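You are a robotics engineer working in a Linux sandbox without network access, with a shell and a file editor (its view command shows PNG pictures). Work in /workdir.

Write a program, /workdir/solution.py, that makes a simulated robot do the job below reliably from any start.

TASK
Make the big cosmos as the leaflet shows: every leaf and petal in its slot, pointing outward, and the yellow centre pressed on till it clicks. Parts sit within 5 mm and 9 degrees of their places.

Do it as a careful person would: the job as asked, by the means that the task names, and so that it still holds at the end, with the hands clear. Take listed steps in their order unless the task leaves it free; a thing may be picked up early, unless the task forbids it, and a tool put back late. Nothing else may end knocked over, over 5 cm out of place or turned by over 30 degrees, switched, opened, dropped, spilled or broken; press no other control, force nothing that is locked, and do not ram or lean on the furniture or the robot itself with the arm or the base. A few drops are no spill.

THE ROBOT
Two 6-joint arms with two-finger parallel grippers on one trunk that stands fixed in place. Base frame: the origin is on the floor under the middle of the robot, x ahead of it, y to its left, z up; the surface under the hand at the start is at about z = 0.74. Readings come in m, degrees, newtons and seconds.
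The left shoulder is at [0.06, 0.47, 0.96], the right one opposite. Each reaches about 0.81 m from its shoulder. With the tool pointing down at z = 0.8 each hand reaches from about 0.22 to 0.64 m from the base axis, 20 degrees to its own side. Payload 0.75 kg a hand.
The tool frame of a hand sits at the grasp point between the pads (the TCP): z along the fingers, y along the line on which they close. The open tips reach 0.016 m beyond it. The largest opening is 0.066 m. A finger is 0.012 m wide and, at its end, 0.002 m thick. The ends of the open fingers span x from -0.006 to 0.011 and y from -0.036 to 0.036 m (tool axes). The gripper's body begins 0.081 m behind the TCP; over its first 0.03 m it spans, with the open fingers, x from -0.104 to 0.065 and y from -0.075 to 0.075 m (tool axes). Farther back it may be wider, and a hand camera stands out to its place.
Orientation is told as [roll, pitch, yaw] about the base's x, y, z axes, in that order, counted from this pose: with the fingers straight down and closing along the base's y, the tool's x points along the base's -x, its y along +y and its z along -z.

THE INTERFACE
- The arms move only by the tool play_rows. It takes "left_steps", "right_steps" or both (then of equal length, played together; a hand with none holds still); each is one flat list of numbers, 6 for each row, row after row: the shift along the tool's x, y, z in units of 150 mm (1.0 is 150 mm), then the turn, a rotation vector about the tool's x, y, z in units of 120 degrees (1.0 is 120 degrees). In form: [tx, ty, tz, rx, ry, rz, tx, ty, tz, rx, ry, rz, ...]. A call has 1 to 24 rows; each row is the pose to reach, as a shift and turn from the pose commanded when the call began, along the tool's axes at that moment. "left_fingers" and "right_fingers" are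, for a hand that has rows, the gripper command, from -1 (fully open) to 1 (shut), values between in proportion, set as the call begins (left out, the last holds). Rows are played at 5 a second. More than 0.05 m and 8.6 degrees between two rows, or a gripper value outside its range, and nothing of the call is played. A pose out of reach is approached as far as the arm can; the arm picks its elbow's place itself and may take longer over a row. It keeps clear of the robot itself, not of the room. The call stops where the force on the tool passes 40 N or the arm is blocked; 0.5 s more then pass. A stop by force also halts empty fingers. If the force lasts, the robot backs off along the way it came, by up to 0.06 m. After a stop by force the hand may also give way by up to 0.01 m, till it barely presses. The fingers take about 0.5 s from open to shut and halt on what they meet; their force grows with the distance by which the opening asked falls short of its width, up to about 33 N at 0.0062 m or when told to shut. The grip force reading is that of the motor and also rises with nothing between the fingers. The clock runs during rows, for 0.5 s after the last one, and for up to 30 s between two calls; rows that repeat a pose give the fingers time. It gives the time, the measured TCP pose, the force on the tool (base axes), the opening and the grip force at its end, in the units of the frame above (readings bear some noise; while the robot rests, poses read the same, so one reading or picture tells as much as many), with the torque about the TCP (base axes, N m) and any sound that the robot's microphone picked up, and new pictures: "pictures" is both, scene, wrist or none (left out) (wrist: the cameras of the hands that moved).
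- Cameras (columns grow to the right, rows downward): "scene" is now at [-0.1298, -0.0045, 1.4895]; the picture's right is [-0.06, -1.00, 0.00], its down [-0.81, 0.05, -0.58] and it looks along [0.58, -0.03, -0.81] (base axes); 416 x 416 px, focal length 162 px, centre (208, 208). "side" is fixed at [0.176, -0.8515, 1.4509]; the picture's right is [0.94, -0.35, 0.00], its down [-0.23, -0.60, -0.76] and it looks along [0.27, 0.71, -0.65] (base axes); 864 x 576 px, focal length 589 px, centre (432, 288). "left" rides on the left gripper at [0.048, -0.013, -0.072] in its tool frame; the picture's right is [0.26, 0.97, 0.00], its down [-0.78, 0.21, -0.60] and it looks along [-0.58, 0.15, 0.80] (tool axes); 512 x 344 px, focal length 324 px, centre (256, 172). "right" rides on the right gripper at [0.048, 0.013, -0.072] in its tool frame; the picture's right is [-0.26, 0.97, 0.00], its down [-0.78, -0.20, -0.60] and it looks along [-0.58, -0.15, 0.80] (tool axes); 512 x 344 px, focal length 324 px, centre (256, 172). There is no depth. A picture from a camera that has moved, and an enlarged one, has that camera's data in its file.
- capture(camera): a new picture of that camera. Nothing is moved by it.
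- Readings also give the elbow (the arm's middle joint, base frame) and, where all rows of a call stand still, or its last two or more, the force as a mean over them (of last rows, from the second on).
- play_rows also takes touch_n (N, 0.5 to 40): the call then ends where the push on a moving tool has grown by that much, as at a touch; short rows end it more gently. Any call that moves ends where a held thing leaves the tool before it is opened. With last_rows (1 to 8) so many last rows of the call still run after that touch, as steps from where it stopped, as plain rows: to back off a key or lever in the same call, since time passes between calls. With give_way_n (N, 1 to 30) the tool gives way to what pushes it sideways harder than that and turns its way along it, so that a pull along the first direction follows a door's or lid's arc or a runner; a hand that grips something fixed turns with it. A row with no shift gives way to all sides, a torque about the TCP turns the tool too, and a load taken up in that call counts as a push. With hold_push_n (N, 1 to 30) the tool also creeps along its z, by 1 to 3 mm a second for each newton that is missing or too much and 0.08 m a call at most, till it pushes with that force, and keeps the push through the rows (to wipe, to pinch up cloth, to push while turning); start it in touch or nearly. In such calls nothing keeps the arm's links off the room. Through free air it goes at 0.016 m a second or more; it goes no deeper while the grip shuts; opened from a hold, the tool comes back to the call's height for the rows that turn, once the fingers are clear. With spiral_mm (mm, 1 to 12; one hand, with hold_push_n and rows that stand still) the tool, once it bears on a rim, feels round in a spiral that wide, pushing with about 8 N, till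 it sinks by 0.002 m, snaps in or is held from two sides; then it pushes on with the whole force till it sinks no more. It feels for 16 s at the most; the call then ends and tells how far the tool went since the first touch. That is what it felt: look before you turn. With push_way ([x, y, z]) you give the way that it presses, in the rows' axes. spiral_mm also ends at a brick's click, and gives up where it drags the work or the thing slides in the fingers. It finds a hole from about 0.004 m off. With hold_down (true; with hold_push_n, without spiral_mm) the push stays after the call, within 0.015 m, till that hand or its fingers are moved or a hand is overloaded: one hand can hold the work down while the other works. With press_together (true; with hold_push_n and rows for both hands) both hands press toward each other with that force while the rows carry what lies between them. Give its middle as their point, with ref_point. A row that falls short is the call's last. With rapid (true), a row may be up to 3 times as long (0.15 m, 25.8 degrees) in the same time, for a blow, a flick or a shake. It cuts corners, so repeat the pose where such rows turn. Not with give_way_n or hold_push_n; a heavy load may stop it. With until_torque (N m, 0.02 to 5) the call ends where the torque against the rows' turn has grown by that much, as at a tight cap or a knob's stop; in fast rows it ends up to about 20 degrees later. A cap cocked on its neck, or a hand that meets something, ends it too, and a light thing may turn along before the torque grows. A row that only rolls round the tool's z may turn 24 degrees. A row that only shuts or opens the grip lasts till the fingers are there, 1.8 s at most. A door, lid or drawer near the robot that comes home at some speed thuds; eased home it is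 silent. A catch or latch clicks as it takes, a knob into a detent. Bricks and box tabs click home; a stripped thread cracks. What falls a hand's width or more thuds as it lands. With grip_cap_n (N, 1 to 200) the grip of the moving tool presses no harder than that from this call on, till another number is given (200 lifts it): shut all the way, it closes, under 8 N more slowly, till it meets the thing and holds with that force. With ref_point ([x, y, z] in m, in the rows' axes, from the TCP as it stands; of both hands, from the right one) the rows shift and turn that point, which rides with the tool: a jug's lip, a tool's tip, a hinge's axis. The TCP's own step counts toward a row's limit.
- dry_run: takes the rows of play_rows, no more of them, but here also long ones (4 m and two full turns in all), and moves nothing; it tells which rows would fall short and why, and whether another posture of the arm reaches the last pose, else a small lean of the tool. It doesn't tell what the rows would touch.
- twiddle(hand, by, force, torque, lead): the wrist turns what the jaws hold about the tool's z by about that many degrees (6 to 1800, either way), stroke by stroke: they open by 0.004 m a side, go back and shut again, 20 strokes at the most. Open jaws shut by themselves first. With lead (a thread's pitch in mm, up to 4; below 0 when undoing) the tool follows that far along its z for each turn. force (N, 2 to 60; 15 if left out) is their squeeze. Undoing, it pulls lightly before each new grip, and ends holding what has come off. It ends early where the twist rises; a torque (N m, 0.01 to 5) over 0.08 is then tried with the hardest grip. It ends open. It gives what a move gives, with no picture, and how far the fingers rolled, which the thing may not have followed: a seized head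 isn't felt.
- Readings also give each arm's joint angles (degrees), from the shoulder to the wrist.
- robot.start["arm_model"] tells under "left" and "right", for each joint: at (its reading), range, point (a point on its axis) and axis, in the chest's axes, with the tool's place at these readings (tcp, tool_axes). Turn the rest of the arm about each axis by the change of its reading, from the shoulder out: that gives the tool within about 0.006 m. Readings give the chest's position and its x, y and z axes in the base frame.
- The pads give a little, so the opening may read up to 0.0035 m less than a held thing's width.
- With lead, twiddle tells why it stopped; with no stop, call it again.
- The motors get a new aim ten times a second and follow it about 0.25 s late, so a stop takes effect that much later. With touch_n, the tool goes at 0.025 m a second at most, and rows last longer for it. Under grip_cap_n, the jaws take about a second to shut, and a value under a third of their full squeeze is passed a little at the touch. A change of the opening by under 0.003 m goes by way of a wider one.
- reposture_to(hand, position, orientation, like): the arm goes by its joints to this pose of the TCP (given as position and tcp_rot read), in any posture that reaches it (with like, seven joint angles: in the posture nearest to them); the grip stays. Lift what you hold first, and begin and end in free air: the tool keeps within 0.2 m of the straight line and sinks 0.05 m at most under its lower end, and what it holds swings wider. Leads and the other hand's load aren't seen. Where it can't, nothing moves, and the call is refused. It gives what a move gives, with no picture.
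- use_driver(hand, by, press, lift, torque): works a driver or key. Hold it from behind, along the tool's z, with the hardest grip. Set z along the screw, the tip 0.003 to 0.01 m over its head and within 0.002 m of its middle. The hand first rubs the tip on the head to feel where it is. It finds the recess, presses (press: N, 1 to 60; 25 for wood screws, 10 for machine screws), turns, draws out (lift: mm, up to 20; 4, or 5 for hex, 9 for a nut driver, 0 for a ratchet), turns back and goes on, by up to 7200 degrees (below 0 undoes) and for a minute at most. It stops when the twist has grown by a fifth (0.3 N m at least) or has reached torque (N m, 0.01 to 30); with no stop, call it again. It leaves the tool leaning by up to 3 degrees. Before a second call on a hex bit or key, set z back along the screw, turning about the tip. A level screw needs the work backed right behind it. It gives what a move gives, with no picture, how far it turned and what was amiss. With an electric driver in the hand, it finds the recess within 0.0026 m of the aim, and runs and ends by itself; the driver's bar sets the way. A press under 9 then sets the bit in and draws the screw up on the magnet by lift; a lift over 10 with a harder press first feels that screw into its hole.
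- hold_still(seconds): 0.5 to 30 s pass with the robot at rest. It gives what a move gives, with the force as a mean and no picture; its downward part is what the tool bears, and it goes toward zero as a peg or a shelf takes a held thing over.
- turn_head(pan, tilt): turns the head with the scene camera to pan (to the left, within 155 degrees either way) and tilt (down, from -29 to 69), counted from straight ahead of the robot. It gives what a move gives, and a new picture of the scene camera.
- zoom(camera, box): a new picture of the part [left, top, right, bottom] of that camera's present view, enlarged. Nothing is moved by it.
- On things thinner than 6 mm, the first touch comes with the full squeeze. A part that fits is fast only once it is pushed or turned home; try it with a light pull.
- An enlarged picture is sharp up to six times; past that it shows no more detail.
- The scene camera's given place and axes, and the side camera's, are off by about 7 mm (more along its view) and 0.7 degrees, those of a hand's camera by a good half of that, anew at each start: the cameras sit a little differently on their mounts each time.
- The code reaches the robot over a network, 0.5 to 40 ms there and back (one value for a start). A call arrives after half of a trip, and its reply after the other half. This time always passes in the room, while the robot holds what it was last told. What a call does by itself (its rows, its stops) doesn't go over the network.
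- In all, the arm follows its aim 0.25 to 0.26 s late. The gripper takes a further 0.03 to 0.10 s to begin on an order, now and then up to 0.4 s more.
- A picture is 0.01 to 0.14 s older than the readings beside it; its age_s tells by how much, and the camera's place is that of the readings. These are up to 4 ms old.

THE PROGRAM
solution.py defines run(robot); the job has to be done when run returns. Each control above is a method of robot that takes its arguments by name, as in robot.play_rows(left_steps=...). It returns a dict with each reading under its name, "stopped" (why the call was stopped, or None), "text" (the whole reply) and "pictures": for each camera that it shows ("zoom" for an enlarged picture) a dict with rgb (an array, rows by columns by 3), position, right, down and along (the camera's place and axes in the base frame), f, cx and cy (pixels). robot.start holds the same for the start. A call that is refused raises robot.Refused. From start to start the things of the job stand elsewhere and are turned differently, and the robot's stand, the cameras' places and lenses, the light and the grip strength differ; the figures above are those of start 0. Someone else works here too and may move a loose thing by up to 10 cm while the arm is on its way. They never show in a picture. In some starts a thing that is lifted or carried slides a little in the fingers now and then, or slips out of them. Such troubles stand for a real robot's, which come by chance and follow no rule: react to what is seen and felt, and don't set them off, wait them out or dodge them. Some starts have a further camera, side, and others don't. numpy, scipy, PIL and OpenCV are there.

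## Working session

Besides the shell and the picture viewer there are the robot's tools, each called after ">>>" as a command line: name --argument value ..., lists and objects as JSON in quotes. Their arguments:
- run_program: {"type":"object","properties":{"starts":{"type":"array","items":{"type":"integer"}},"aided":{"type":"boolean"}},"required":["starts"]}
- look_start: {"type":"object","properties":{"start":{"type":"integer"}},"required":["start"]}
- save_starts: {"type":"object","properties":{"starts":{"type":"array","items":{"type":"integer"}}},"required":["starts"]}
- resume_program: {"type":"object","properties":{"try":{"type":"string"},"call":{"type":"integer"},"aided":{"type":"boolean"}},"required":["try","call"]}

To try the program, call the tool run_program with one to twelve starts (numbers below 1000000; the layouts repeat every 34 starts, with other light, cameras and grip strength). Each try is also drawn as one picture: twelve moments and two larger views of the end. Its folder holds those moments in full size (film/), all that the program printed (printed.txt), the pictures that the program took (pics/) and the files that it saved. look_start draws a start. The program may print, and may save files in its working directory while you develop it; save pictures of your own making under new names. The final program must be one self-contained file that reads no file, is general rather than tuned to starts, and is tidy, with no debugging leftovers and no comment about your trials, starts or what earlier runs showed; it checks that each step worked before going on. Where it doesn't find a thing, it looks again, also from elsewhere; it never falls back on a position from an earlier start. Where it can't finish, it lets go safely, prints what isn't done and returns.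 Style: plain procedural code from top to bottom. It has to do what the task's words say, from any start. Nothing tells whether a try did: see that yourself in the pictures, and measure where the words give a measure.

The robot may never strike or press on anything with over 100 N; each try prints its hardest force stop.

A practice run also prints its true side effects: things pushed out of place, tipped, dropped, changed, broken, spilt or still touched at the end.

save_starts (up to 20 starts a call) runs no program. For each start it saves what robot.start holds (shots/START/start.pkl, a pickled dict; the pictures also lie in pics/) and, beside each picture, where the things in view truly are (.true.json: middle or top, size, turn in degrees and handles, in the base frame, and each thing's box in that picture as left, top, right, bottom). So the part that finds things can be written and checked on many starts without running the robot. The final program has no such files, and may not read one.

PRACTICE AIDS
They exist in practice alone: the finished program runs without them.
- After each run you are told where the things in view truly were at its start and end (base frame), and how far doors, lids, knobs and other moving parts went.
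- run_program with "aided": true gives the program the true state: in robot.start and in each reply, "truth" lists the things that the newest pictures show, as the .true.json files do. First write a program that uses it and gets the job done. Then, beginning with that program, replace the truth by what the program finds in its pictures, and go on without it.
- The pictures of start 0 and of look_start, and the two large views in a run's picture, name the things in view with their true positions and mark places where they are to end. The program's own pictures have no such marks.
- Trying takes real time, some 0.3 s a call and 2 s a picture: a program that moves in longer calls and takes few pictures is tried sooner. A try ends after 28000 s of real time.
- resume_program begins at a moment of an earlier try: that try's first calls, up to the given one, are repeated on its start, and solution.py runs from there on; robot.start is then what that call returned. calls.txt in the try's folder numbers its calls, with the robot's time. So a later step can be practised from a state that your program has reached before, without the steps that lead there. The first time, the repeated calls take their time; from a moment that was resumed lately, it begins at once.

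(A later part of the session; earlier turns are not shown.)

```bash
cd /workdir; cat src/f_plan.py
```

```text
# ---------------------------------------------------------------- ways to hold a part

def grip_pose(lean, x, z, flipped=0):
    """The tool with its fingertips at (x, 0, z) of a part, leaning toward the part's x. Degrees and mm."""
    return (shift(np.asarray(x) * MM, 0, np.asarray(z) * MM) @ turn("y", np.asarray(lean) * DEG)
            @ turn("z", np.pi * np.asarray(flipped)) @ DOWN @ shift(*-PAD))


def grips_for(kind):
    """Tool poses in the part's frame, with the opening to come with and a cost for the less sure ones."""
    def add(poses, opening, cost):
        grips.extend(zip(poses, np.broadcast_to(opening, len(poses)), np.broadcast_to(cost, len(poses))))

    grips = []
    if kind == "centre":
        about, lean = grid(SPINS, (25, 12, 0, -12, -24, -35, -43, -52))
        add(turn("z", about) @ grip_pose(lean, -4 * np.sin(lean * DEG), 4), 0.056, abs(lean) / 150)
    else:
        lean, flipped = grid((0, -7, -14, -24, -34, -48, -62, -78, -95, *range(-115, -250, -18)), (0, 1))
        x = np.interp(lean, (-250, -180, -90, -60, -35, -12, 0), (-3, 0, 3.5, 1, -1.5, -2.5, -5.5))
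        z = np.interp(lean, (-250, -180, -90, -35, -12, 0), (10, 16, 18, 20, 20, 18))
        add(grip_pose(lean, x, z, flipped), np.where(lean > -10, 0.036, 0.026),
            np.interp(lean, (-48, -34, -14, -7, 0), (0.1, 0, 0, 0.2, 0.5)) + 0.1 * flipped)
        # a part that lies on its side is taken across its tab, or by the blade's upper rim
        lean, flipped = grid((-120, -90, -60, 60, 90, 120), (0, 1))
        add(turn("z", np.pi / 2) @ grip_pose(lean, -np.sign(lean), 9, flipped), 0.02, 0.5)
        x, y, z = RIMS[kind][RIMS[kind][:, 1].argmax()]
        lean, flipped, side = grid((-25, 0, 25), (0, 1), (1, -1))
        add(shift(x, 0, z - 2 * MM) @ turn("y", -np.arctan(BLADES[kind][0])) @ turn("x", side * np.pi / 2)
            @ grip_pose(lean, 0, y / MM - 17, flipped), 0.032, 0.3)
    if kind == "leaf":
        add(grip_pose((5, 12, 20), 33, 37, 1), 0.056, 0)
    poses, opening, cost = (np.array(column) for column in zip(*grips))
    return Record(poses=poses, opening=opening, cost=cost)


SPINS = np.arange(0, 360, 30) * DEG
GRIPS = {kind: grips_for(kind) for kind in SLOTS}
LEAF_LOOK = 0.034  # a held leaf hides its slot unless it is this far out


def fit_to_insert(kind, G):
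    """Whether a part can be put into its slot with the tool at G in the part's frame."""
    x, y, z = np.moveaxis((G @ shift(*PAD))[..., :3, 3], -1, 0) / MM
    lean = np.arctan2(-G[..., 0, 2], -G[..., 2, 2]) / DEG
    if kind == "centre":
        return (G[..., 2, 2] < -np.cos(30 * DEG)) & (z > -1) & (z < 10)
    if kind == "leaf":
        return (G[..., 1, 1] < -0.97) & (lean > -8) & (lean < 30) & (x > 22)
    return (G[..., 1, 1] > 0.97) & (lean > -43) & (lean < -3) & (z > DEPTH / MM + 1.5) & (z < 27) & (abs(x + 2) < 6)


# ---------------------------------------------------------------- what the arms can take

def ground_of(job, stand=None, filled=None, without=None):
    """Heights of all on the table, fine and widened, and of the flower. The stand counts only if its pose is given."""
    fine = piled(job.fixed, [piece for part in job.parts if part is not without
                             for piece in pieces_at(part.kind, part.pose)])
    flower = 0 * fine
    if stand is not None:
        flower = piled(flower, stand_pieces(raised(stand, 0.008), job.filled if filled is None else filled))
        fine = np.maximum(piled(fine, [carry(stand, BASE)]), widened(flower, 2))
    return Record(fine=fine, wide=widened(fine, 3), flower=flower)


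def clearance(heights, points):
    return (points[..., 2] - at_cells(heights, points)).min(-1)


def strain(arm, ground, T, opening=0.026, reach=0.595, slack=0):
    """How hard each of these tool poses is to take, from 0 up; infinite where it can't be, even with that slack."""
    shape, T = T.shape[:-2], T.reshape(-1, 4, 4)
    opening = np.broadcast_to(opening, shape).reshape(-1, 1, 1)
    length = norm(wrist_of(arm, T))
    cost = np.full(len(T), np.inf)
    ok = np.flatnonzero((length < reach + slack * 0.008) & (length > 0.17) & (T[:, 2, 2] < -0.3))
    play_room = np.zeros(len(T))
    play_room[ok] = joint_room(arm, T[ok]) + slack * 2 * DEG
    ok = np.flatnonzero(play_room > 0)
    for ok in np.array_split(ok, len(ok) // 5000 + 1):
        tips = mirrored(FINGERTIP) + np.repeat([[0, 0.5, 0], [0, -0.5, 0]], len(FINGERTIP), 0) * opening[ok]
        tips = carry(T[ok], tips)
        room = np.minimum(clearance(ground.fine, tips) + 8 * MM, clearance(ground.wide, carry(T[ok], HAND)) - 3 * MM)
        effort = (0.4 * np.clip(1 - room / 0.012, 0, 1) + 0.15 * (1 + T[ok, 2, 2]) + 5 * (0.28 - length[ok]).clip(0)
                  + 0.3 * np.clip(1 - np.minimum((reach - length[ok]) / 0.045, play_room[ok] / 0.16), 0, 1) ** 2)
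        cost[ok] = np.where((room > -slack * 3 * MM) & (tips[..., 2] > TABLE - 2 * MM).all(-1), effort, np.inf)
    return cost.reshape(shape)


def insert_strain(arm, ground, kind, seats, grips, slack=0):
    """The strain for each seat and each grip."""
    cost = np.max([strain(arm, ground, seats[..., None, :, :] @ shift(out, 0, 0.012) @ grips, reach=0.584, slack=slack)
                   for out in ((0, LEAF_LOOK) if kind == "leaf" else (0,))], 0)
    free = clearance(ground.fine, carry(seats, BODY[kind])) > (3 - 2 * slack) * MM
    return np.where(fit_to_insert(kind, grips) & free[..., None], cost, np.inf)


def slot_costs(job, kind, stands):
    """For each arm, each place of the stand, each empty slot and each grip, the strain of putting a part in."""
    usable, ground = fit_to_insert(kind, GRIPS[kind].poses), ground_of(job)
    seats = stands[..., None, :, :] @ SEATS[kind][~job.filled[kind]]
    costs = np.full((2, *seats.shape[:-2], len(usable)), np.inf, "f4")
    costs[..., usable] = [insert_strain(arm, ground, kind, seats, GRIPS[kind].poses[usable]) for arm in job.arms]
    if kind == "centre":  # it may be turned at will
        return np.tile(costs.reshape(*costs.shape[:-1], len(SPINS), -1).min(-2), len(SPINS))
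    return costs


def viewing_pose(job, arm, point, like, distance):
    """A tool pose, turned much like the given one, from which the hand's camera has a free view of the point."""
    about, lean, off = grid(np.arange(0, 360, 15), (-35, -20, -5, 10, 25), (20, 28, 38))
    poses = turn("z", about * DEG) @ turn("y", lean * DEG) @ DOWN
    rays = (poses @ turn("y", -off * DEG))[:, :3, 2]
    poses[:, :3, 3] = point - distance * rays - poses[:, :3, :3] @ arm.mount[:3, 3]
    ground = ground_of(job, job.stand)
    sight = clearance(ground.wide, point - rays[:, None] * np.linspace(0.07, distance, 15)[:, None])
    costs = (strain(arm, ground, raised(poses, -0.015), 0.066) + 1.5 * rays[:, 2] + 2 * (sight < 0)
             + 0.2 * norm(joints_for(arm, poses)[:, 3:] - joints_for(arm, like)[3:]) + abs(off - 28) / 100)
    if np.isfinite(costs.min()):
        return poses[costs.argmin()]
    if distance > 0.5:
        raise Trouble("there is no place to look from")
    return viewing_pose(job, arm, point, like, distance + 0.05)


# ---------------------------------------------------------------- places to set a part down

def free_spots(job, kind, ground):
    """Poses in which a part can lie safely on the table or a rack, clear of all else."""
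    x, y, yaw = grid(np.arange(0.3, 0.66, 0.025), np.arange(-0.5, 0.5, 0.025),
                     np.arange(0, 360, 360 if kind == "centre" else 30) * DEG)
    poses = shift(x, y) @ turn("z", yaw)
    level = np.select([ndimage.binary_erosion(job.cells == label, iterations=4) for label in (BARE, RACK)],
                      [TABLE, TABLE + RACK_H], np.nan)
    level[ndimage.binary_dilation(job.cells == VOID, iterations=10)] = np.nan
    span = 0.0 if kind == "centre" else norm(RIMS[kind][-1])
    near, far = (at_cells(level, (poses @ shift(along))[:, :3, 3]) for along in (0, span))
    ok = np.isfinite(near + far) & (far == near if kind == "leaf" else far >= near)
    tilt = LYING[kind] - np.arcsin((far - near)[ok] / (span or 1))
    poses = shift(0, 0, near[ok] + HALF_X * np.sin(tilt)) @ poses[ok] @ turn("y", tilt)
    loose = np.where(ground.wide > widened(job.fixed, 3) + MM, ground.wide, 0)
    points = carry(poses, BODY[kind])
    return poses[(clearance(ground.fine, points) > -5 * MM) & (clearance(loose, points) > 0.2)]


def releases_for(kind):
    """Poses to let a part go in, in the frame of the spot where it is to lie, and how unsure each is.

    From the first few it lies or tips back over its blade's end. From the others it drops and rolls, to lie the right
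    way up or, where over is set, in the pose on_back.
    """
    def resting(poses, height):
        return inv(lying) @ on_ground(kind, nudged(poses, middle_of(kind, lying) - middle_of(kind, poses)), height)

    lying, back = turn("y", LYING[kind]), turn("y", np.pi if kind == "centre" else FALLEN[kind][2] * DEG)
    if kind == "centre":
        poses, risk = turn("z", SPINS[:2 * GENTLE:2]), np.zeros(GENTLE)
    else:
        tip = shift(*RIMS[kind][-1])
        poses = tip @ turn("y", np.array([0, 20, 35, 52, 68]) * DEG) @ inv(tip)
        risk = np.array([0, 0.2, 0.45, 0.7, 1]) * (1 + 0.7 * (kind == "leaf"))
    roll, tilt, height = grid(np.arange(-90, 91, 15), np.arange(-80, 81, 20), (0, 0.02, 0.04))
    rolled = [resting(nudged(rest, np.c_[np.zeros((len(roll), 3)), roll, tilt, 0 * roll] * DEG), height)
              for rest in (lying, back)]
    rolling = np.hypot(roll / 25, tilt / 50) + height / 0.03
    return Record(poses=np.concatenate([poses, *rolled]), risk=np.r_[risk, 1.5 + rolling, 0.5 + rolling],
                  over=np.repeat([0, 1], [GENTLE + len(roll), len(roll)]), on_back=resting(back, 0))


def release_risks(kind, G):
    """The risk of each release with the tool at G in the part's frame; infinite if the table is in the hand's way."""
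    tools = turn("y", LYING[kind]) @ RELEASES[kind].poses @ G
    return np.where((tools[:, 2, 2] < -0.33) & (carry(tools, HAND)[..., 2].min(1) > 0), RELEASES[kind].risk, np.inf)


GENTLE = 5
RELEASES = {kind: releases_for(kind) for kind in SLOTS}
LEAST_RISKS = {kind: np.array([(release_risks(kind, G) + 2.5 * RELEASES[kind].over).min() for G in GRIPS[kind].poses])
               for kind in SLOTS}


def route_for(job, kind):
    """What it takes to get a part into the stand: for each arm and grip, and lying either way up on each free spot.

    It counts on the stand being at its goal. Setting a part down costs 1.
    """
    stand, grips = job.stand if job.goal is None else job.goal, GRIPS[kind]
    ground, later = ground_of(job, job.stand), ground_of(job, stand, with_crown(job))
    spots = free_spots(job, kind, later)
    spots = spots[~in_the_way(ndimage.minimum_filter(swept(job, stand), 7), carry(spots, BODY[kind]))]
    direct = slot_costs(job, kind, stand).min(1)
    if kind != phase_of(job):
        direct = np.minimum(direct, np.where(fit_to_insert(kind, grips.poses), 1.2, np.inf))
    lies = np.stack([spots, spots @ RELEASES[kind].on_back])
    take = np.array([strain(arm, later, lies[:, :, None] @ grips.poses, grips.opening) for arm in job.arms])
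    put = np.array([np.min([strain(arm, ground, spots[:, None] @ (release @ grips.poses)) + risk
                            for release, risk in zip(RELEASES[kind].poses[:GENTLE], RELEASES[kind].risk)], 0)
                    for arm in job.arms])
    put = np.minimum(put, put.min(2, keepdims=True) + np.maximum(LEAST_RISKS[kind], 2) + 0.5)
    onward = direct
    for _ in range(4):
        values = (take + (onward + grips.cost)[:, None, None]).min((0, 3))
        aside = 1 + (put + values[0, :, None]).min(1, initial=np.inf)
        onward = np.minimum(direct, aside)
    return Record(direct=direct, aside=aside, spots=spots, lies=lies, values=values)


def choose_spot(job, arm):
    """Where to let go of the held part so that it is easiest to go on with: that pose, how it will lie, the risk."""
    route, ground, G = route_for(job, arm.kind), ground_of(job, job.stand), inv(arm.held)
    room = at_cells(ndimage.distance_transform_edt(job.cells <= RACK) * CELL, middle_of(arm.kind, route.spots))
    tight, flower, releases = np.clip(1 - room / 0.13, 0, 1), widened(ground.flower, 2), RELEASES[arm.kind]
    risks, values, least, choice = release_risks(arm.kind, G), np.minimum(route.values, [[9], [12]]), np.inf, None
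    for way in risks.argsort():
        over = releases.over[way]
        if risks[way] + values[over].min(initial=np.inf) < least:
            poses = route.spots @ releases.poses[way]
            costs = strain(arm, ground, poses @ G) + values[over] + risks[way] + min(risks[way], 2) * tight
            costs[clearance(flower, carry(poses, BODY[arm.kind])) < 0] = np.inf
            if costs.min() < least:
                least, choice = costs.min(), (poses[costs.argmin()], route.lies[over, costs.argmin()], risks[way])
    if choice is None:
        raise Trouble("there is no room to set the part down")
    return choice


def choose_seat(job, arm):
    """The slot for the held part: of those within easy reach the hardest, and none over a part still to be taken."""
    kind, index = arm.kind, np.flatnonzero(~job.filled[arm.kind])
    spins = turn("z", np.arange(0, 360, 15 if kind == "centre" else 360) * DEG)
    seats = (job.stand @ SEATS[kind][index])[:, None] @ spins
    costs = insert_strain(arm, ground_of(job), kind, seats, inv(arm.held)[None], slack=1)[..., 0]
    if kind != "centre":
        ways = np.isfinite(slot_costs(job, kind, job.stand)).sum((0, 2))
        costs += (0.08 * ways + 0.12 * job.misses[kind][index])[:, None]
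        for part in job.parts:
            costs += 0.5 * (norm((seats @ shift(0.06))[..., :2, 3] - part.pose[:2, 3]) < 0.12)
    if not np.isfinite(costs).any():
        return None
    slot, spin = np.unravel_index(costs.argmin(), costs.shape)
    return index[slot], spins[spin]


# ---------------------------------------------------------------- which part next, and how

def pick_options(job, part, ground):
    """Tool poses in the part's frame for each grip, square to it or askew, and each arm's cost for them."""
    grips = GRIPS[part.kind]
    if part.kind == "centre":
        yaw = roll = np.zeros(1)
    elif part.pose[2, 2] > np.cos(10 * DEG):
        yaw, roll = grid((0, -8, 8), (0,))
    else:
        yaw, roll = grid((0, -12, 12, -25, 25, -38, 38), (0, -10, 10, -20, 20, -30, 30))
    square = part.pose @ grips.poses
    about = shift(*(square @ shift(*PAD))[:, :3, 3].T) @ turn("z", heading(square))
    poses = about @ (turn("z", yaw * DEG) @ turn("x", roll * DEG))[:, None] @ inv(about) @ square
    opening = np.minimum(grips.opening + 0.3 * MM * (abs(yaw) + abs(roll))[:, None], 0.066)
    askew = (abs(yaw) + 1.3 * abs(roll))[:, None]
    cost = grips.cost * (1 + askew / 15) + askew / 100 + (askew / 40) ** 2
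    cost[(grips.opening > 0.05) & (askew > 16)] = np.inf
    if clearance(ground.flower, carry(part.pose, BODY[part.kind])) < 0:  # lifting it would pull out what is above
        cost += np.inf
    costs = np.array([strain(arm, ground, poses, opening) + cost for arm in job.arms])
    return inv(part.pose) @ poses, opening, costs + failures(job, part)[:, None]


def choose_pick(job, parts, onward):
    """The best way to take one of these parts, where onward(kind) tells what each arm and grip costs thereafter."""
    picks = []
    for part in parts:
        poses, opening, costs = pick_options(job, part, ground_of(job, job.stand, without=part))
        costs = costs + onward(part.kind)[:, None] + 1 - part.score
        side, askew, grip = np.unravel_index(costs.argmin(), costs.shape)
        picks.append(Record(part=part, arm=job.arms[side], grip=grip, pose=poses[askew, grip],
                            opening=opening[askew, grip], cost=costs.min()))
    return min((pick for pick in picks if np.isfinite(pick.cost)), key=lambda pick: pick.cost, default=None)


def failures(job, part):
    """A cost for each arm and grip that is like one which has already failed on this part."""
    poses = GRIPS[part.kind].poses
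    costs = np.zeros((2, len(poses)))
    for pick in job.failed:
        if same_part(pick.part, part):
            costs += 0.3
            costs[int(pick.arm.side < 0)] += 0.5 * (norm((poses - poses[pick.grip])[:, :3, :3]).max(1) < 20 * DEG)
    return costs


def phase_of(job):
    return next((kind for kind in SLOTS if not job.filled[kind].all()), None)


def with_crown(job):
    """The slots that will be filled while the present kind of part is being taken."""
    return {kind: filled | (kind == "large" == phase_of(job)) for kind, filled in job.filled.items()}


def hemmed_in(job, part, stand):
    """Whether a part can't be taken with ease once the stand is there and has its large petals."""
    if phase_of(job) == "leaf" or norm(part.pose[:2, 3] - stand[:2, 3]) > 0.3:
        return False
    now, later = (pick_options(job, part, ground)[2].min() for ground in
                  (ground_of(job, without=part), ground_of(job, stand, with_crown(job), part)))
    return later > max(now + 0.3, 0.8)


# ---------------------------------------------------------------- where the stand is best worked on

def stand_points(filled):
    return np.vstack([rings((82, -123), count=24)] + [carry(SEATS[kind][filled[kind]], BODY[kind][8::2]).reshape(-1, 3)
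                                                      for kind in ("leaf", "large")]) - [0, 0, 3 * MM]


def crowding(job, places):
    """How far the stand's base at these places comes too near to a rack, the table's edge or anything fixed."""
    return np.maximum(BASE_R + 0.025 - CELL * at_cells(ndimage.distance_transform_edt(job.cells == BARE), places), 0)


def slide_path(job, goals):
    """The stand's poses along a way to each of these goals, which bends where it has to."""
    along, bends = np.linspace(0, 1, 17)[1:, None], np.array([0, 0.4, -0.4, 0.9, -0.9, 1.5, -1.5])
    way = (goals - job.stand)[..., None, None, :2, 3]
    ways = way * along + way[..., ::-1] * [1, -1] * bends[:, None, None] * along * (1 - along)
    best = ((crowding(job, job.stand[:2, 3] + ways) ** 2).sum(-1) + 2e-4 * abs(bends)).argmin(-1)
    way = np.take_along_axis(ways, best[..., None, None, None], -3)[..., 0, :, :]
    yaw = (heading(goals) - heading(job.stand) + np.pi) % (2 * np.pi) - np.pi
    return shift(way[..., 0], way[..., 1]) @ job.stand @ turn("z", yaw[..., None] * along[:, 0])


def swept(job, goal):
    """For each cell, how high a thing may be there if the stand is to slide to the goal and have both leaves."""
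    ceiling, path = np.full_like(job.fixed, 9), slide_path(job, goal)[:0 if goal is job.stand else None]
    for seat, filled in zip(SEATS["leaf"], job.filled["leaf"]):
        ceiling[piled(0 * job.fixed, carry((path if filled else goal[None]) @ seat, BODY["leaf"])) > 0] = TABLE + 0.04
    ceiling[piled(0 * job.fixed, carry(path, rings((84, 0)))) > 0] = 0
    return ceiling


def in_the_way(ceiling, points):
    return (points[..., 2] > at_cells(ceiling, points)).any(-1)


def stand_grips(job, goal):
    """The best arm and tool pose, in the stand's frame, for sliding it by its boss to the goal."""
    about, lean = grid(np.arange(0, 360, 10), (30, 15, 0, -12, -25, -35, -45, -55))
    grips = turn("z", about * DEG) @ grip_pose(lean, -4 * np.sin(lean * DEG), 5)
    alone = piled(np.zeros_like(job.fixed), seated_pieces(job.stand, job.filled))
    fits = clearance(alone, carry(job.stand @ grips, np.vstack([HAND, mirrored(FINGERTIP + [0, 0.013, 0])]))) > 0
    poses = np.concatenate([job.stand[None], slide_path(job, goal)])[:, None] @ grips
    ground = ground_of(job)
    costs = np.array([np.where(fits & (abs(np.diff(joints_for(arm, poses), axis=0)) < 1).all((0, 2)),
                               strain(arm, ground, poses).max(0), np.inf) for arm in job.arms])
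    side, grip = np.unravel_index(costs.argmin(), costs.shape)
    return (job.arms[side], grips[grip]) if np.isfinite(costs.min()) else None


def grip_costs(job, part):
    """For each arm and grip, about what it takes to have the part held so, if need be by way of the table."""
    costs = pick_options(job, part, ground_of(job, without=part))[2].min(1)
    best = costs.min(1, keepdims=True)
    return np.minimum(np.minimum(costs, 3), np.minimum(best + 1.2, best[::-1] + 1.8)).astype("f4")


def phase_cost(job, kind, goals):
    """For each place of the stand, about how many extra moves the parts of this kind would take.

    The next part counts in full, the others less, since the stand can be moved again for them.
    """
    slots, rows, total = slot_costs(job, kind, goals), np.arange(len(goals)), 0
    grips = [grip_costs(job, part)[:, None, None] for part in sure_parts(job, kind)] or [0]
    pairs = np.stack([(slots + costs).min((0, 3)) for costs in grips], 1)
    for most in [6] + [0.9] * (min(pairs.shape[1:]) - 1):
        part, slot = np.unravel_index(pairs.reshape(-1, len(grips) * pairs.shape[2]).argmin(1), pairs.shape[1:])
        total += np.minimum(pairs[rows, part, slot], most)
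        pairs[rows, part] = pairs[rows, :, slot] = np.inf
    return total


def goal_costs(job, goals, stuck):
    """For each place of the stand, about how many extra moves the rest of the job would take from there."""
    now = phase_of(job)
    points = carry(slide_path(job, goals), stand_points(job.filled))
    leaves = carry(goals, np.vstack(carry(SEATS["leaf"], BODY["leaf"][8::2])))
    brink = at_cells(ndimage.distance_transform_edt(job.cells != VOID) * CELL, goals[:, :3, 3])
    costs = 1.5 * np.clip(1 - brink / 0.17, 0, 1)
    for dead_end in job.dead_ends:
        away = (goals - dead_end)[:, :2]
        costs += 4 * np.clip(1 - norm(away[..., 3]) / 0.1 - norm(away[..., 0]) / 2, 0, 1)
    for part, is_stuck in zip(job.parts, stuck):
        shape = widened(piled(0 * job.fixed, pieces_at(part.kind, part.pose)), 1)
        blocks = (clearance(shape, points) < 0).mean(1) * (norm(goals - job.stand).sum(-1) > 0)
        blocks += (clearance(shape, leaves) < 0.008) * (now == "leaf")
        distance = norm(goals[:, :2, 3] - part.pose[:2, 3])
        if is_stuck:
            costs += 3 * (blocks > 0) + 12 * blocks
            costs += (6 if part.kind == now else 2) * np.clip((0.24 - distance) / 0.1, 0, 1)
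        else:
            costs += (blocks > 0) | (distance < (0.11 if now == "leaf" or part.kind == "large" else 0.18))
    kinds = [kind for kind in SLOTS if not job.filled[kind].all()]
    return costs + sum(weight * phase_cost(job, kind, goals) for kind, weight in zip(kinds, (1, 0.15)))


def choose_goal(job, must_move):
    """Where to slide the stand for the parts now due; None if it may as well stay."""
    def room_for(goals):
        return clearance(np.where(job.cells == VOID, TABLE + 0.01, job.fixed - 5 * MM),
                         carry(slide_path(job, goals)[:, 2:], stand_points(job.filled))).min(1)

    stuck = [np.isinf(pick_options(job, part, ground_of(job, job.stand, without=part))[2].min()) for part in job.parts]
    goals, costs = job.stand[None], goal_costs(job, job.stand[None], stuck) + 9 * must_move
    around = nudged(job.stand, [-0.09, 0, 0])
    for count, spread in ((5000, spread_of((170, 150, 0), (0, 0, 180))), (400, spread_of((20, 20, 0), (0, 0, 25)))):
        tries = nudged(around, RANDOM.uniform(-spread, spread, (count, 6)))
        tries = tries[in_batches(room_for, tries, 300) > 0]
        way = (tries - job.stand)[:, :2]
        effort = 0.7 + 2 * norm(way[..., 3]) + 0.1 * norm(way[..., 0]) + 25 * crowding(job, tries[:, :2, 3])
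        goals = np.concatenate([goals, tries])
        costs = np.r_[costs, effort + in_batches(lambda some: goal_costs(job, some, stuck), tries, 300)]
        best = next(k for k in costs.argsort() if k == 0 or stand_grips(job, goals[k]))
        if best == 0:
            return None
        around = goals[best]
    return around


# ---------------------------------------------------------------- the next step

MOST_IN_VAIN = 7  # so many picks that bring no part into its slot make the stand's place a dead end


def next_pick(job):
    """The part to take next: first those in the way, then those that are due. None if the stand is to be moved."""
    def onward(kind):
        if (kind, job.goal is None) not in known:
            route = route_for(job, kind)
            due = kind == now and job.goal is None
            known[kind, job.goal is None] = np.minimum(route.direct, route.aside) if due else route.aside
        return known[kind, job.goal is None]

    known, now, pick = {}, phase_of(job), None
    if job.goal is None:
        if job.in_vain < MOST_IN_VAIN:
            due = sure_parts(job, now)
            next_to = [part for part in job.parts if any(norm(place_of(part) - place_of(p)) < 0.055 for p in due)]
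            pick = choose_pick(job, due, onward) or choose_pick(job, next_to, onward)
        if pick is None:
            job.dead_ends, job.in_vain = job.dead_ends + [job.stand], 0
        if pick is None or job.may_slide and (pick.cost > 1 or not job.filled[now].any()):
            job.goal, job.may_slide = choose_goal(job, pick is None), False
        if pick is None and job.goal is None:
            raise Trouble(f"no {now} part can be taken as things stand")
    stand = job.stand if job.goal is None else job.goal
    ceiling = swept(job, stand)
    first = choose_pick(job, [part for part in job.parts if in_the_way(ceiling, carry(part.pose, BODY[part.kind]))
                              or hemmed_in(job, part, stand)], onward)
    if first or job.goal is not None:
        return first
    job.in_vain += 1
    return pick
```

```bash
cd /workdir; cat src/c_vision.py
```

```text
# ---------------------------------------------------------------- pictures

def soft(x):
    return 0.5 + 0.5 * np.tanh(x)


def tint_of(rgb):
    """A camera's colour cast, from a picture that shows mostly the grey table."""
    pixels = np.log(rgb[::3, ::3].reshape(-1, 3) + 6.0)
    pixels, tint = pixels[pixels.mean(1) > 4.1], np.zeros(3)
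    for spread in (0.35, 0.15, 0.08):
        tint = np.median(pixels[np.ptp(pixels - tint, axis=1) < spread], axis=0)
    return tint - tint.mean()


def make_view(picture, tint):
    """A picture with its camera's pose, and its colours as logarithms relative to the grey table."""
    u, _, v = np.linalg.svd(np.c_[picture["right"], picture["down"], picture["along"]])
    T = shift(*picture["position"])
    T[:3, :3] = u @ v
    rgb = cv2.GaussianBlur(picture["rgb"].astype("f4"), (0, 0), 0.7)
    log = (np.log(rgb + 6) - tint).astype("f4")
    light = log.mean(2)
    table = np.median(np.r_[light[(np.ptp(log, axis=2) < 0.08) & (light > 4.1)], np.full(300, 5.0)])
    return Record(T=T, f=picture["f"], centre=np.array([picture["cx"], picture["cy"]]), rgb=rgb,
                  red=log[..., 0] - log[..., 1], blue=log[..., 2] - log[..., 1], light=light - np.float32(table),
                  clear=np.ones_like(light), colours={}, masked={}, tool=None)


def project(view, points):
    q = (points - view.T[:3, 3]) @ view.T[:3, :3]
    return q[..., :2] / np.maximum(q[..., 2:], 0.01) * view.f + view.centre


def cast(view, pixels, z):
    """Where the rays of these pixels meet the height z."""
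    rays = np.c_[(pixels - view.centre) / view.f, np.ones(len(pixels))] @ view.T[:3, :3].T
    return view.T[:3, 3] + rays * ((z - view.T[2, 3]) / np.minimum(rays[:, 2], -0.05))[:, None]


def sample(image, pixels, outside=0.0):
    flat = (pixels.reshape(-1, 2) - 0.5).astype("f4")
    count = len(flat)
    flat = np.vstack([flat, np.zeros((-count % 1024 + 1024, 2), "f4")]).reshape(-1, 1024, 2)
    out = cv2.remap(image, flat, None, cv2.INTER_LINEAR, borderMode=cv2.BORDER_CONSTANT, borderValue=(outside,) * 3)
    return out.reshape(-1, *image.shape[2:])[:count].reshape(pixels.shape[:-1] + image.shape[2:])


def blot(view, image, pieces, margin):
    """A copy of the image with these convex pieces blacked out, and a margin (pixels) round them."""
    image = image.copy()
    for piece in pieces:
        hull = cv2.convexHull(np.clip(project(view, piece), -9000, 9000).astype("i4"))
        cv2.fillConvexPoly(image, hull, 0)
        cv2.polylines(image, [hull], True, 0, 2 * margin + 1)
    return image


def hide(view, pieces, margin=1):
    """The view with all that these pieces cover marked as telling nothing."""
    return Record(**{**vars(view), "clear": blot(view, view.clear, pieces, margin), "masked": {}})


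def in_sight(view, points):
    return sample(view.clear, project(view, points)) > 0.7


def wide_blur(image):
    small = cv2.resize(image.astype("f4"), None, fx=1 / 8, fy=1 / 8, interpolation=cv2.INTER_AREA)
    return cv2.resize(cv2.GaussianBlur(small, (0, 0), 4), image.shape[::-1])


def colour(view, name):
    """How well each pixel fits a material, from 0 to 1."""
    if name not in view.colours:
        red, blue, light = view.red, view.blue, view.light
        if name == "large":
            fit = soft((red - 0.19) / 0.04) * soft((blue - 0.1 * red + 0.07) / 0.05) * soft((light + 1.5) / 0.2)
        elif name == "leaf":
            fit = soft((-red - 0.14) / 0.05) * soft((-blue - 0.2) / 0.08)
        elif name == "disc":
            fit = soft((0.13 - abs(red + 0.2)) / 0.03) * soft((-blue - 0.25) / 0.06) * soft((light + 0.85) / 0.1)
        elif name == "stem":
            fit = colour(view, "leaf") * soft((-light - 0.75) / 0.15)
        elif name == "wood":
            fit = soft((red - 0.12) / 0.04) * soft((-blue - 0.2) / 0.05) * soft((blue + 1.0) / 0.1)
        elif name == "centre":
            fit = soft((red - 0.14) / 0.05) * soft((0.55 - red) / 0.05) * soft((-blue - 0.95) / 0.15)
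        elif name == "pale":
            fit = soft((0.11 - abs(red)) / 0.03) * soft((-blue - 0.17) / 0.05) * soft((blue + 0.75) / 0.1)
        elif name == "grey":
            fit = soft((0.1 - abs(red)) / 0.03) * soft((0.11 - abs(blue)) / 0.03) * soft((light + 1.0) / 0.1)
        elif name == "cream":
            fit = soft((red - blue - 0.1) / 0.02) * soft((0.26 - red + blue) / 0.02) * soft((light + 0.8) / 0.1)
        elif name == "edge":
            grey = np.log(view.rgb + 8)
            fit = soft(((cv2.dilate(grey, np.ones((5, 5))) - cv2.erode(grey, np.ones((5, 5)))).max(2) - 0.14) / 0.05)
        elif name == "light":
            fit = np.clip(light, -1.5, 0)
        else:
            ground = np.zeros_like(light)
            for _ in range(2):
                table = colour(view, "grey") * (light < ground + 0.2)
                ground = wide_blur(table * light) / (wide_blur(table) + 0.02)
            fit = soft((light - ground - 0.17) / 0.06) * soft((0.12 - abs(red)) / 0.03) * soft((blue + 0.6) / 0.1)
        view.colours[name] = fit.astype("f4")
    return view.colours[name]


def share(view, name, poses, points):
    """For each pose, the share of these points that shows a material. Hidden points count for little."""
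    if name not in view.masked:
        view.masked[name] = np.dstack([colour(view, name) * view.clear, view.clear])
    if len(poses) > 4000 or not len(poses):
        return in_batches(lambda some: share(view, name, some, points), poses, 4000)
    lens = np.c_[view.f * np.eye(3, 2), np.r_[view.centre - 0.5, 1]] @ inv(view.T)[:3]
    x, y, z = np.moveaxis(lens @ poses, 1, 0).astype("f4") @ np.c_[points, np.ones(len(points))].T.astype("f4")
    z = np.maximum(z, 0.01)
    fit, seen = cv2.reduce(cv2.remap(view.masked[name], x / z, y / z, cv2.INTER_LINEAR), 1, cv2.REDUCE_AVG)[:, 0].T
    return fit / (0.25 + 0.75 * seen)


# ---------------------------------------------------------------- fitting a shape to a picture

def spread_of(mm, degrees):
    return np.r_[np.broadcast_to(mm, 3) * MM, np.broadcast_to(degrees, 3) * DEG]


def polish(score, T, spread, rounds=7, count=160):
    """Climb score(poses) from the pose T by ever smaller random steps."""
    for k in range(rounds):
        steps = RANDOM.normal(size=(count, 6)) * spread * 0.72 ** k
        steps[0] = 0
        poses = nudged(T, steps)
        scores = score(poses)
        T = poses[scores.argmax()]
    return T, float(scores.max())


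def find_edges(view, points, tangents, reach):
    """For each point, the strongest edge across its tangent within reach (pixels)."""
    def change(values):
        step = values[:, 8:] - values[:, :-8]
        return np.nan_to_num(norm(step - 0.7 * step.mean(-1, keepdims=True)))

    at = project(view, points)
    along = project(view, points + 1e-4 * tangents) - at
    normal = along[:, ::-1] * [1, -1] / (norm(along)[:, None] + 1e-12)
    steps = np.arange(-4 * np.ceil(reach) - 12, 4 * np.ceil(reach) + 13) / 4
    across = at[:, None] + normal[:, None] * steps[:, None]
    profile = sample(view.rgb, across, np.nan)
    strength, steps, rows = change(np.log(profile + 8)), steps[4:-4], np.arange(len(at))
    peak = (strength[:, 5:-5] >= strength[:, 6:-4]) & (strength[:, 5:-5] >= strength[:, 4:-6])
    peak &= sample(view.clear, across[:, 9:-9]) > 0.7
    best = (peak * np.sqrt(strength[:, 5:-5]) * np.exp(-0.5 * (steps[5:-5] / reach) ** 2)).argmax(1) + 5
    near = best[:, None] + np.arange(-5, 6)
    slope = change(profile)[rows[:, None], near]
    weight = np.maximum(slope - 0.75 * slope.max(1, keepdims=True), 0) + 1e-9
    offset = (weight * steps[near]).sum(1) / weight.sum(1)
    found = peak[rows, best - 5] & (strength[rows, best] > 0.035) & np.isfinite(profile).all((1, 2))
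    return at + normal * offset[:, None], normal, found


def fit_edges(views, edges, T, spread, reaches):
    """Move the pose T till its edges(eye) lie on edges of the pictures.

    spread tells how far it may move along and about its own axes, reaches how far (mm) each round looks.
    Gives the pose and the share of the edge points in sight that were met.
    """
    prior, met = T, 0.0
    for reach in reaches:
        matches = []
        for view in views:
            points, tangents = edges((inv(T) @ view.T)[:3, 3])
            seen = in_sight(view, carry(T, points))
            if seen.any():
                points, tangents = points[seen], tangents[seen] @ T[:3, :3].T
                pixels = np.clip(reach * MM * view.f / np.median(norm(carry(T, points) - view.T[:3, 3])), 1.5, 60)
                matches.append((view, points, *find_edges(view, carry(T, points), tangents, pixels), pixels / 3))
        if not matches:
            return T, 0.0
        for _ in range(3):
            tries = T @ nudged(np.eye(4), np.vstack([np.zeros(6), 1e-5 * np.eye(6)]))
            miss = np.hstack([((project(view, carry(tries, points)) - target) * normal).sum(-1) / noise + 1e3 * ~found
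                              for view, points, target, normal, found, noise in matches])
            slope = (miss[1:] - miss[0]) / 1e-5
            weight = (miss[0] < 500) / (1 + miss[0] ** 2) ** 1.5
            pull = np.diag(1 / spread ** 2)
            step = np.linalg.solve((slope * weight) @ slope.T + pull,
                                   pull @ gap(np.eye(4), inv(T) @ prior) - (slope * weight) @ miss[0])
            T = T @ nudged(np.eye(4), step)
        met = float((abs(miss[0]) < 1.5).sum() / max(miss.shape[1], 25))
    return T, met


# ---------------------------------------------------------------- finding the parts

STALK = {"large": "large", "small": "pale", "leaf": "stem"}
ON_COLLAR, ON_TAB = box((0,), (-3, 3), (19, 23, 27)), box((0,), (-3, 3), (4, 8, 12))
BESIDE_STALK = box((0,), (-10, 10), (8, 16, 24)), box((-8, 8), (0,), (8, 15, 22))


def part_score(view, kind, poses):
    """How well the picture fits a part at each of these poses (about 1 at best).

    A blade that is seen edge-on or in the shade shows little colour; then the stalk and the outline count.
    """
    def at(name, points):
        return share(view, name, poses, points)

    blade = at(kind, INSIDE[kind]) - 0.8 * at(kind, AROUND[kind])
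    if kind == "centre":
        return blade - at("small", rings((22, 10), count=24))
    collar, tab = at(STALK[kind], ON_COLLAR), at("wood", ON_TAB)
    stalk = collar - np.minimum(*(at(STALK[kind], points) for points in BESIDE_STALK))
    outline = at("edge", OUTLINES[kind][0][1::3])
    return np.maximum(0.75 * blade + 0.25 * stalk + 0.1 * tab, stalk * tab * (0.2 + 0.55 * outline + 0.2 * blade))


def candidates(view, kind, showing, anchor, pitch, near, within, fits):
    """Resting poses of a part that have its point anchor where the picture is showing something, and that fit."""
    pixels = np.argwhere((showing * view.clear)[::2, ::2] > 0.6)[:, ::-1] * 2 + 0.5
    spins, found = turn("z", np.arange(0, 360, 360 if kind == "centre" else 15) * DEG), []
    for rest in resting_poses(kind):
        x, y, z = carry(rest, anchor[None])[0]
        places = np.unique(np.round(cast(view, pixels, z)[:, :2] / pitch), axis=0) * pitch
        keep = (places[:, 0] > 0.2) & (places[:, 0] < 0.8) & (abs(places[:, 1]) < 0.72)
        places = places[keep if near is None else norm(places - near[:2]) < within]
        poses = (shift(places[:, :1], places[:, 1:]) @ spins @ shift(-x, -y) @ rest).reshape(-1, 4, 4)
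        poses = poses[fits(poses)]
        found.append(poses[part_score(view, kind, poses) > 0.25])
    return np.concatenate(found)


def on_ground(kind, poses, level=TABLE):
    """The poses raised or lowered till the part touches that level."""
    return shift(0, 0, level - carry(poses, BODY[kind])[..., 2].min(-1)) @ poses


def resting_poses(kind):
    """How a part rests: upright in a rack, lying on the table or a rack, or as it may after a fall."""
    if kind == "centre":
        return shift(0, 0, TABLE + np.array([0, RACK_H]))
    tilts = np.array([4 * DEG, *(LYING[kind] + np.array([0, -13, 12, 0]) * DEG)])
    poses = shift(0, 0, TABLE + np.array([6, 2, 2, 21, 22]) * MM) @ turn("y", tilts)
    keel, side, back = np.array(FALLEN[kind]) * DEG
    fallen = turn("x", [keel, -keel, side, -side, 0]) @ turn("y", [*tilts[[1, 1]], -np.pi / 2, -np.pi / 2, back])
    return np.concatenate([poses, on_ground(kind, fallen)])


def find_parts(view, kind, most, near=None, within=np.inf):
    """The poses that fit a part of this kind best, with their scores. What one explains is wiped for the next."""
    def score(T):
        return part_score(view, kind, T @ inv(middle)) - 0.03 * (T[:, 2, 2] < 0.3) - 0.03 * abs(T[:, 2, 1])

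    own = {name: colour(view, name) for name in (kind, STALK.get(kind, kind))}
    view = Record(**{**vars(view), "colours": {**view.colours, **own}, "masked": {}})
    middle, found = shift(*MIDDLE[kind]), []
    poses = candidates(view, kind, own[kind], MIDDLE[kind], 0.008, near, within,
                       lambda T: share(view, kind, T, INSIDE[kind][::3]) > 0.3)
    if kind != "centre":
        by_wood = own[STALK[kind]] * cv2.dilate(colour(view, "wood"), np.ones((7, 7)))
        more = candidates(view, kind, by_wood, (TAB + 2 * MM) * UP, 0.004, near, within + 0.04,
                          lambda T: share(view, STALK[kind], T, ON_COLLAR) * share(view, "wood", T, ON_TAB) > 0.5)
        poses = np.concatenate([poses, more])
    poses = poses @ middle
    scores, places = score(poses), cast(view, project(view, poses[:, :3, 3]), TABLE + RACK_H)
    while len(found) < most and scores.max(initial=0) > 0.3:
        distance = norm(places - places[scores.argmax()])
        starts, left, rough, fine = poses[distance < 0.025], scores[distance < 0.025], [], []
        while len(rough) < 12 and left.max() > max(0.25, scores.max() - 0.3):
            first = starts[left.argmax()]
            rough.append(polish(score, first, spread_of((3, 3, 1), 0 if kind == "centre" else (3, 3, 7))))
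            left[norm((starts - first)[:, :3, :2].reshape(-1, 6)) < 0.4] = -1
        for T, fit in sorted(rough, key=lambda t: -t[1])[:6]:
            T, met = fit_part([view], kind, T @ inv(middle), spread_of(2, 3), (2.5, 1.5, 0.8))
            fine.append((T, 0.7 * fit + 0.3 * met))
        found.append(max(fine, key=lambda t: t[1]))
        view.colours |= {name: blot(view, colour(view, name), pieces_at(kind, found[-1][0]), 2) for name in own}
        view.masked = {}
        around = (distance < 0.09) & (scores > 0.25)
        scores[around] = np.minimum(scores[around], score(poses[around]))
        scores[distance < 0.01] = -1
    return sorted(found, key=lambda t: -t[1])


def reversed_in_depth(kind, T, eye):
    """The pose in which a part looks much as it does at T, but with near and far exchanged."""
    middle = middle_of(kind, T)
    ray = (middle - eye) / norm(middle - eye)
    return (np.eye(4) - 2 * np.outer(np.r_[ray, 0], np.r_[ray, -ray @ middle])) @ T @ np.diag([1, -1, 1, 1])


def fit_any_way_up(view, kind, T):
    """The pose T, or one that looks alike but fits plainly better: a part that has fallen may lean on anything."""
    def rated(pose, met):
        height = carry(pose, BODY[kind])[:, 2].min() - TABLE
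        return pose, met + 0.5 * part_score(view, kind, pose[None])[0] - 5 * max(abs(height - 0.012) - 0.022, 0)

    eye, pivot = view.T[:3, 3], shift(*MIDDLE[kind])
    T, met = fit_part([view], kind, T, spread_of(1, 2), (1.5, 0.8, 0.8))
    fits = [rated(T, met + 0.06)]
    for start in (T, reversed_in_depth(kind, T, eye)) * 5 * (met < 0.85):
        step = np.r_[(middle_of(kind, T) - eye) * RANDOM.normal(0, 0.07), RANDOM.normal(0, 7 * DEG, 3)]
        start = polish(lambda poses: part_score(view, kind, poses @ inv(pivot)), nudged(start @ pivot, step),
                       spread_of(3, 5), 6, 120)[0]
        fits.append(rated(*fit_part([view], kind, start @ inv(pivot), spread_of(8, 8), (3, 2.5, 1.5, 1.2, 0.8, 0.8))))
    return max(fits, key=lambda fit: fit[1])[0]


def fit_part(views, kind, T, spread, reaches=(3, 2, 1.2, 0.8, 0.6), with_tab=True):
    def edges(eye):
        points, tangents = part_edges(kind, eye + pivot[:3, 3], with_tab)
        return points - pivot[:3, 3], tangents

    pivot = np.eye(4) if kind == "centre" else HEAD
    T, met = fit_edges(views, edges, T @ pivot, spread * (np.repeat([1, 0.3], 3) if kind == "centre" else 1), reaches)
    return T @ inv(pivot), met


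# ---------------------------------------------------------------- finding the stand

def empty_slots(filled, kinds=("leaf", "large", "small")):
    return np.concatenate([SLOTS[kind][~filled[kind]] for kind in kinds])


def stand_edges(filled, eye):
    """The edges of the stand and of the parts in it that show from the place eye."""
    toward, all_round = np.arctan2(eye[1], eye[0]), np.arange(0, 360, 6) * DEG
    sides = toward + np.arccos(min(BOSS_R / norm(eye[:2]), 1)) * np.array([1, -1])
    outlines = [slot_edges(empty_slots(filled)), arc(DISC_R, 0, all_round), silhouette(BOSS, eye), silhouette(PEG, eye),
                arc(BASE_R, BASE_TOP, all_round[norm(eye[:2]) * np.cos(all_round - toward) < BASE_R]),
                arc(BOSS_R, BASE_TOP, toward + np.arange(-60, 61, 20) * DEG),
                segments([(foot, foot + [0, 0, 0.053], 12) for foot in arc(BOSS_R, BASE_TOP + 2 * MM, sides)[0]])]
    for kind in RIMS:
        for seat in SEATS[kind][filled[kind]] @ SLUMP:
            points, tangents = part_edges(kind, (inv(seat) @ np.r_[eye, 1])[:3], with_tab=False)
            keep = (points[:, 0] < HALF_X + MM) | (np.arange(len(points)) % 6 == 0)
            outlines.append((carry(seat, points[keep]), tangents[keep] @ seat[:3, :3].T))
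    points, tangents = (np.vstack(part) for part in zip(*outlines))
    through = points + (eye - points) * (points[:, 2:] + DISC_H / 2) / (points[:, 2:] - eye[2])
    under_disc = (points[:, 2] < -MM) & (norm(through[:, :2]) < DISC_R + 12 * MM)
    seen = ~under_disc & unhidden(points, [BOSS, PEG, *seated_pieces(np.eye(4), filled)], eye)
    return points[seen], tangents[seen]


def fit_stand(views, T, filled, spread, reaches):
    return fit_edges(views, lambda eye: stand_edges(filled, eye), T, spread, reaches)


def disc_score(view, poses):
    return (share(view, "disc", poses, rings((35, 0), (51, 0), (51, -14), count=24))
            - share(view, "disc", poses, rings((63, -7), count=24)))


def stand_score(view, poses, filled):
    """How well the picture fits the disc, its empty slots and the petals in the others."""
    def at(slots, points):
        return carry(slots, points).reshape(-1, 3)

    score = disc_score(view, poses)
    for kind in RIMS:
        empty, seats = SLOTS[kind][~filled[kind]], SEATS[kind][filled[kind]]
        if len(empty):
            score += 0.1 * len(empty) * (share(view, "light", poses, at(empty, box((0,), (-9, 9), (0,))))
                                         - share(view, "light", poses, at(empty, box((0,), (-4, 0, 4), (0,)))))
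        if len(seats):
            score += 0.12 * len(seats) * (share(view, kind, poses, at(seats, INSIDE[kind][::3]))
                                          - share(view, kind, poses, at(seats, AROUND[kind][::3])))
    return score


def track_stand(view, T, filled, mm):
    """The stand's pose and score, looking only near the pose T."""
    return polish(lambda poses: stand_score(view, poses, filled), T, spread_of(mm, (1.5, 1.5, 2.5)), 8, 250)


def find_stand(view, filled):
    """The stand's pose and score, looking everywhere."""
    pixels = np.argwhere(colour(view, "disc")[::2, ::2] > 0.6)[:, ::-1] * 2 + 0.5
    places = np.unique(np.round(cast(view, pixels, TABLE + STAND_H)[:, :2] / 0.004), axis=0) * 0.004
    places = places[(places[:, 0] > 0.2) & (places[:, 0] < 0.8)]
    if not len(places):
        return None, 0.0
    poses = shift(*places.T, TABLE + STAND_H)
    rough = disc_score(view, poses) + filled["large"].mean() * share(view, "large", poses, rings((100, 28)))
    x, y, yaw = grid(np.arange(-3, 4) * 3 * MM, np.arange(-3, 4) * 3 * MM, np.arange(0, 360, 3) * DEG)
    poses = poses[rough.argmax()] @ shift(x, y) @ turn("z", yaw)
    scores, tries = stand_score(view, poses, filled), []
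    for _ in range(6):
        tries.append(polish(lambda T: stand_score(view, T, filled), poses[scores.argmax()], spread_of(2, 1.5)))
        scores[np.cos(yaw - yaw[scores.argmax()]) > 0.95] = -9
    return max(tries, key=lambda t: t[1])
```

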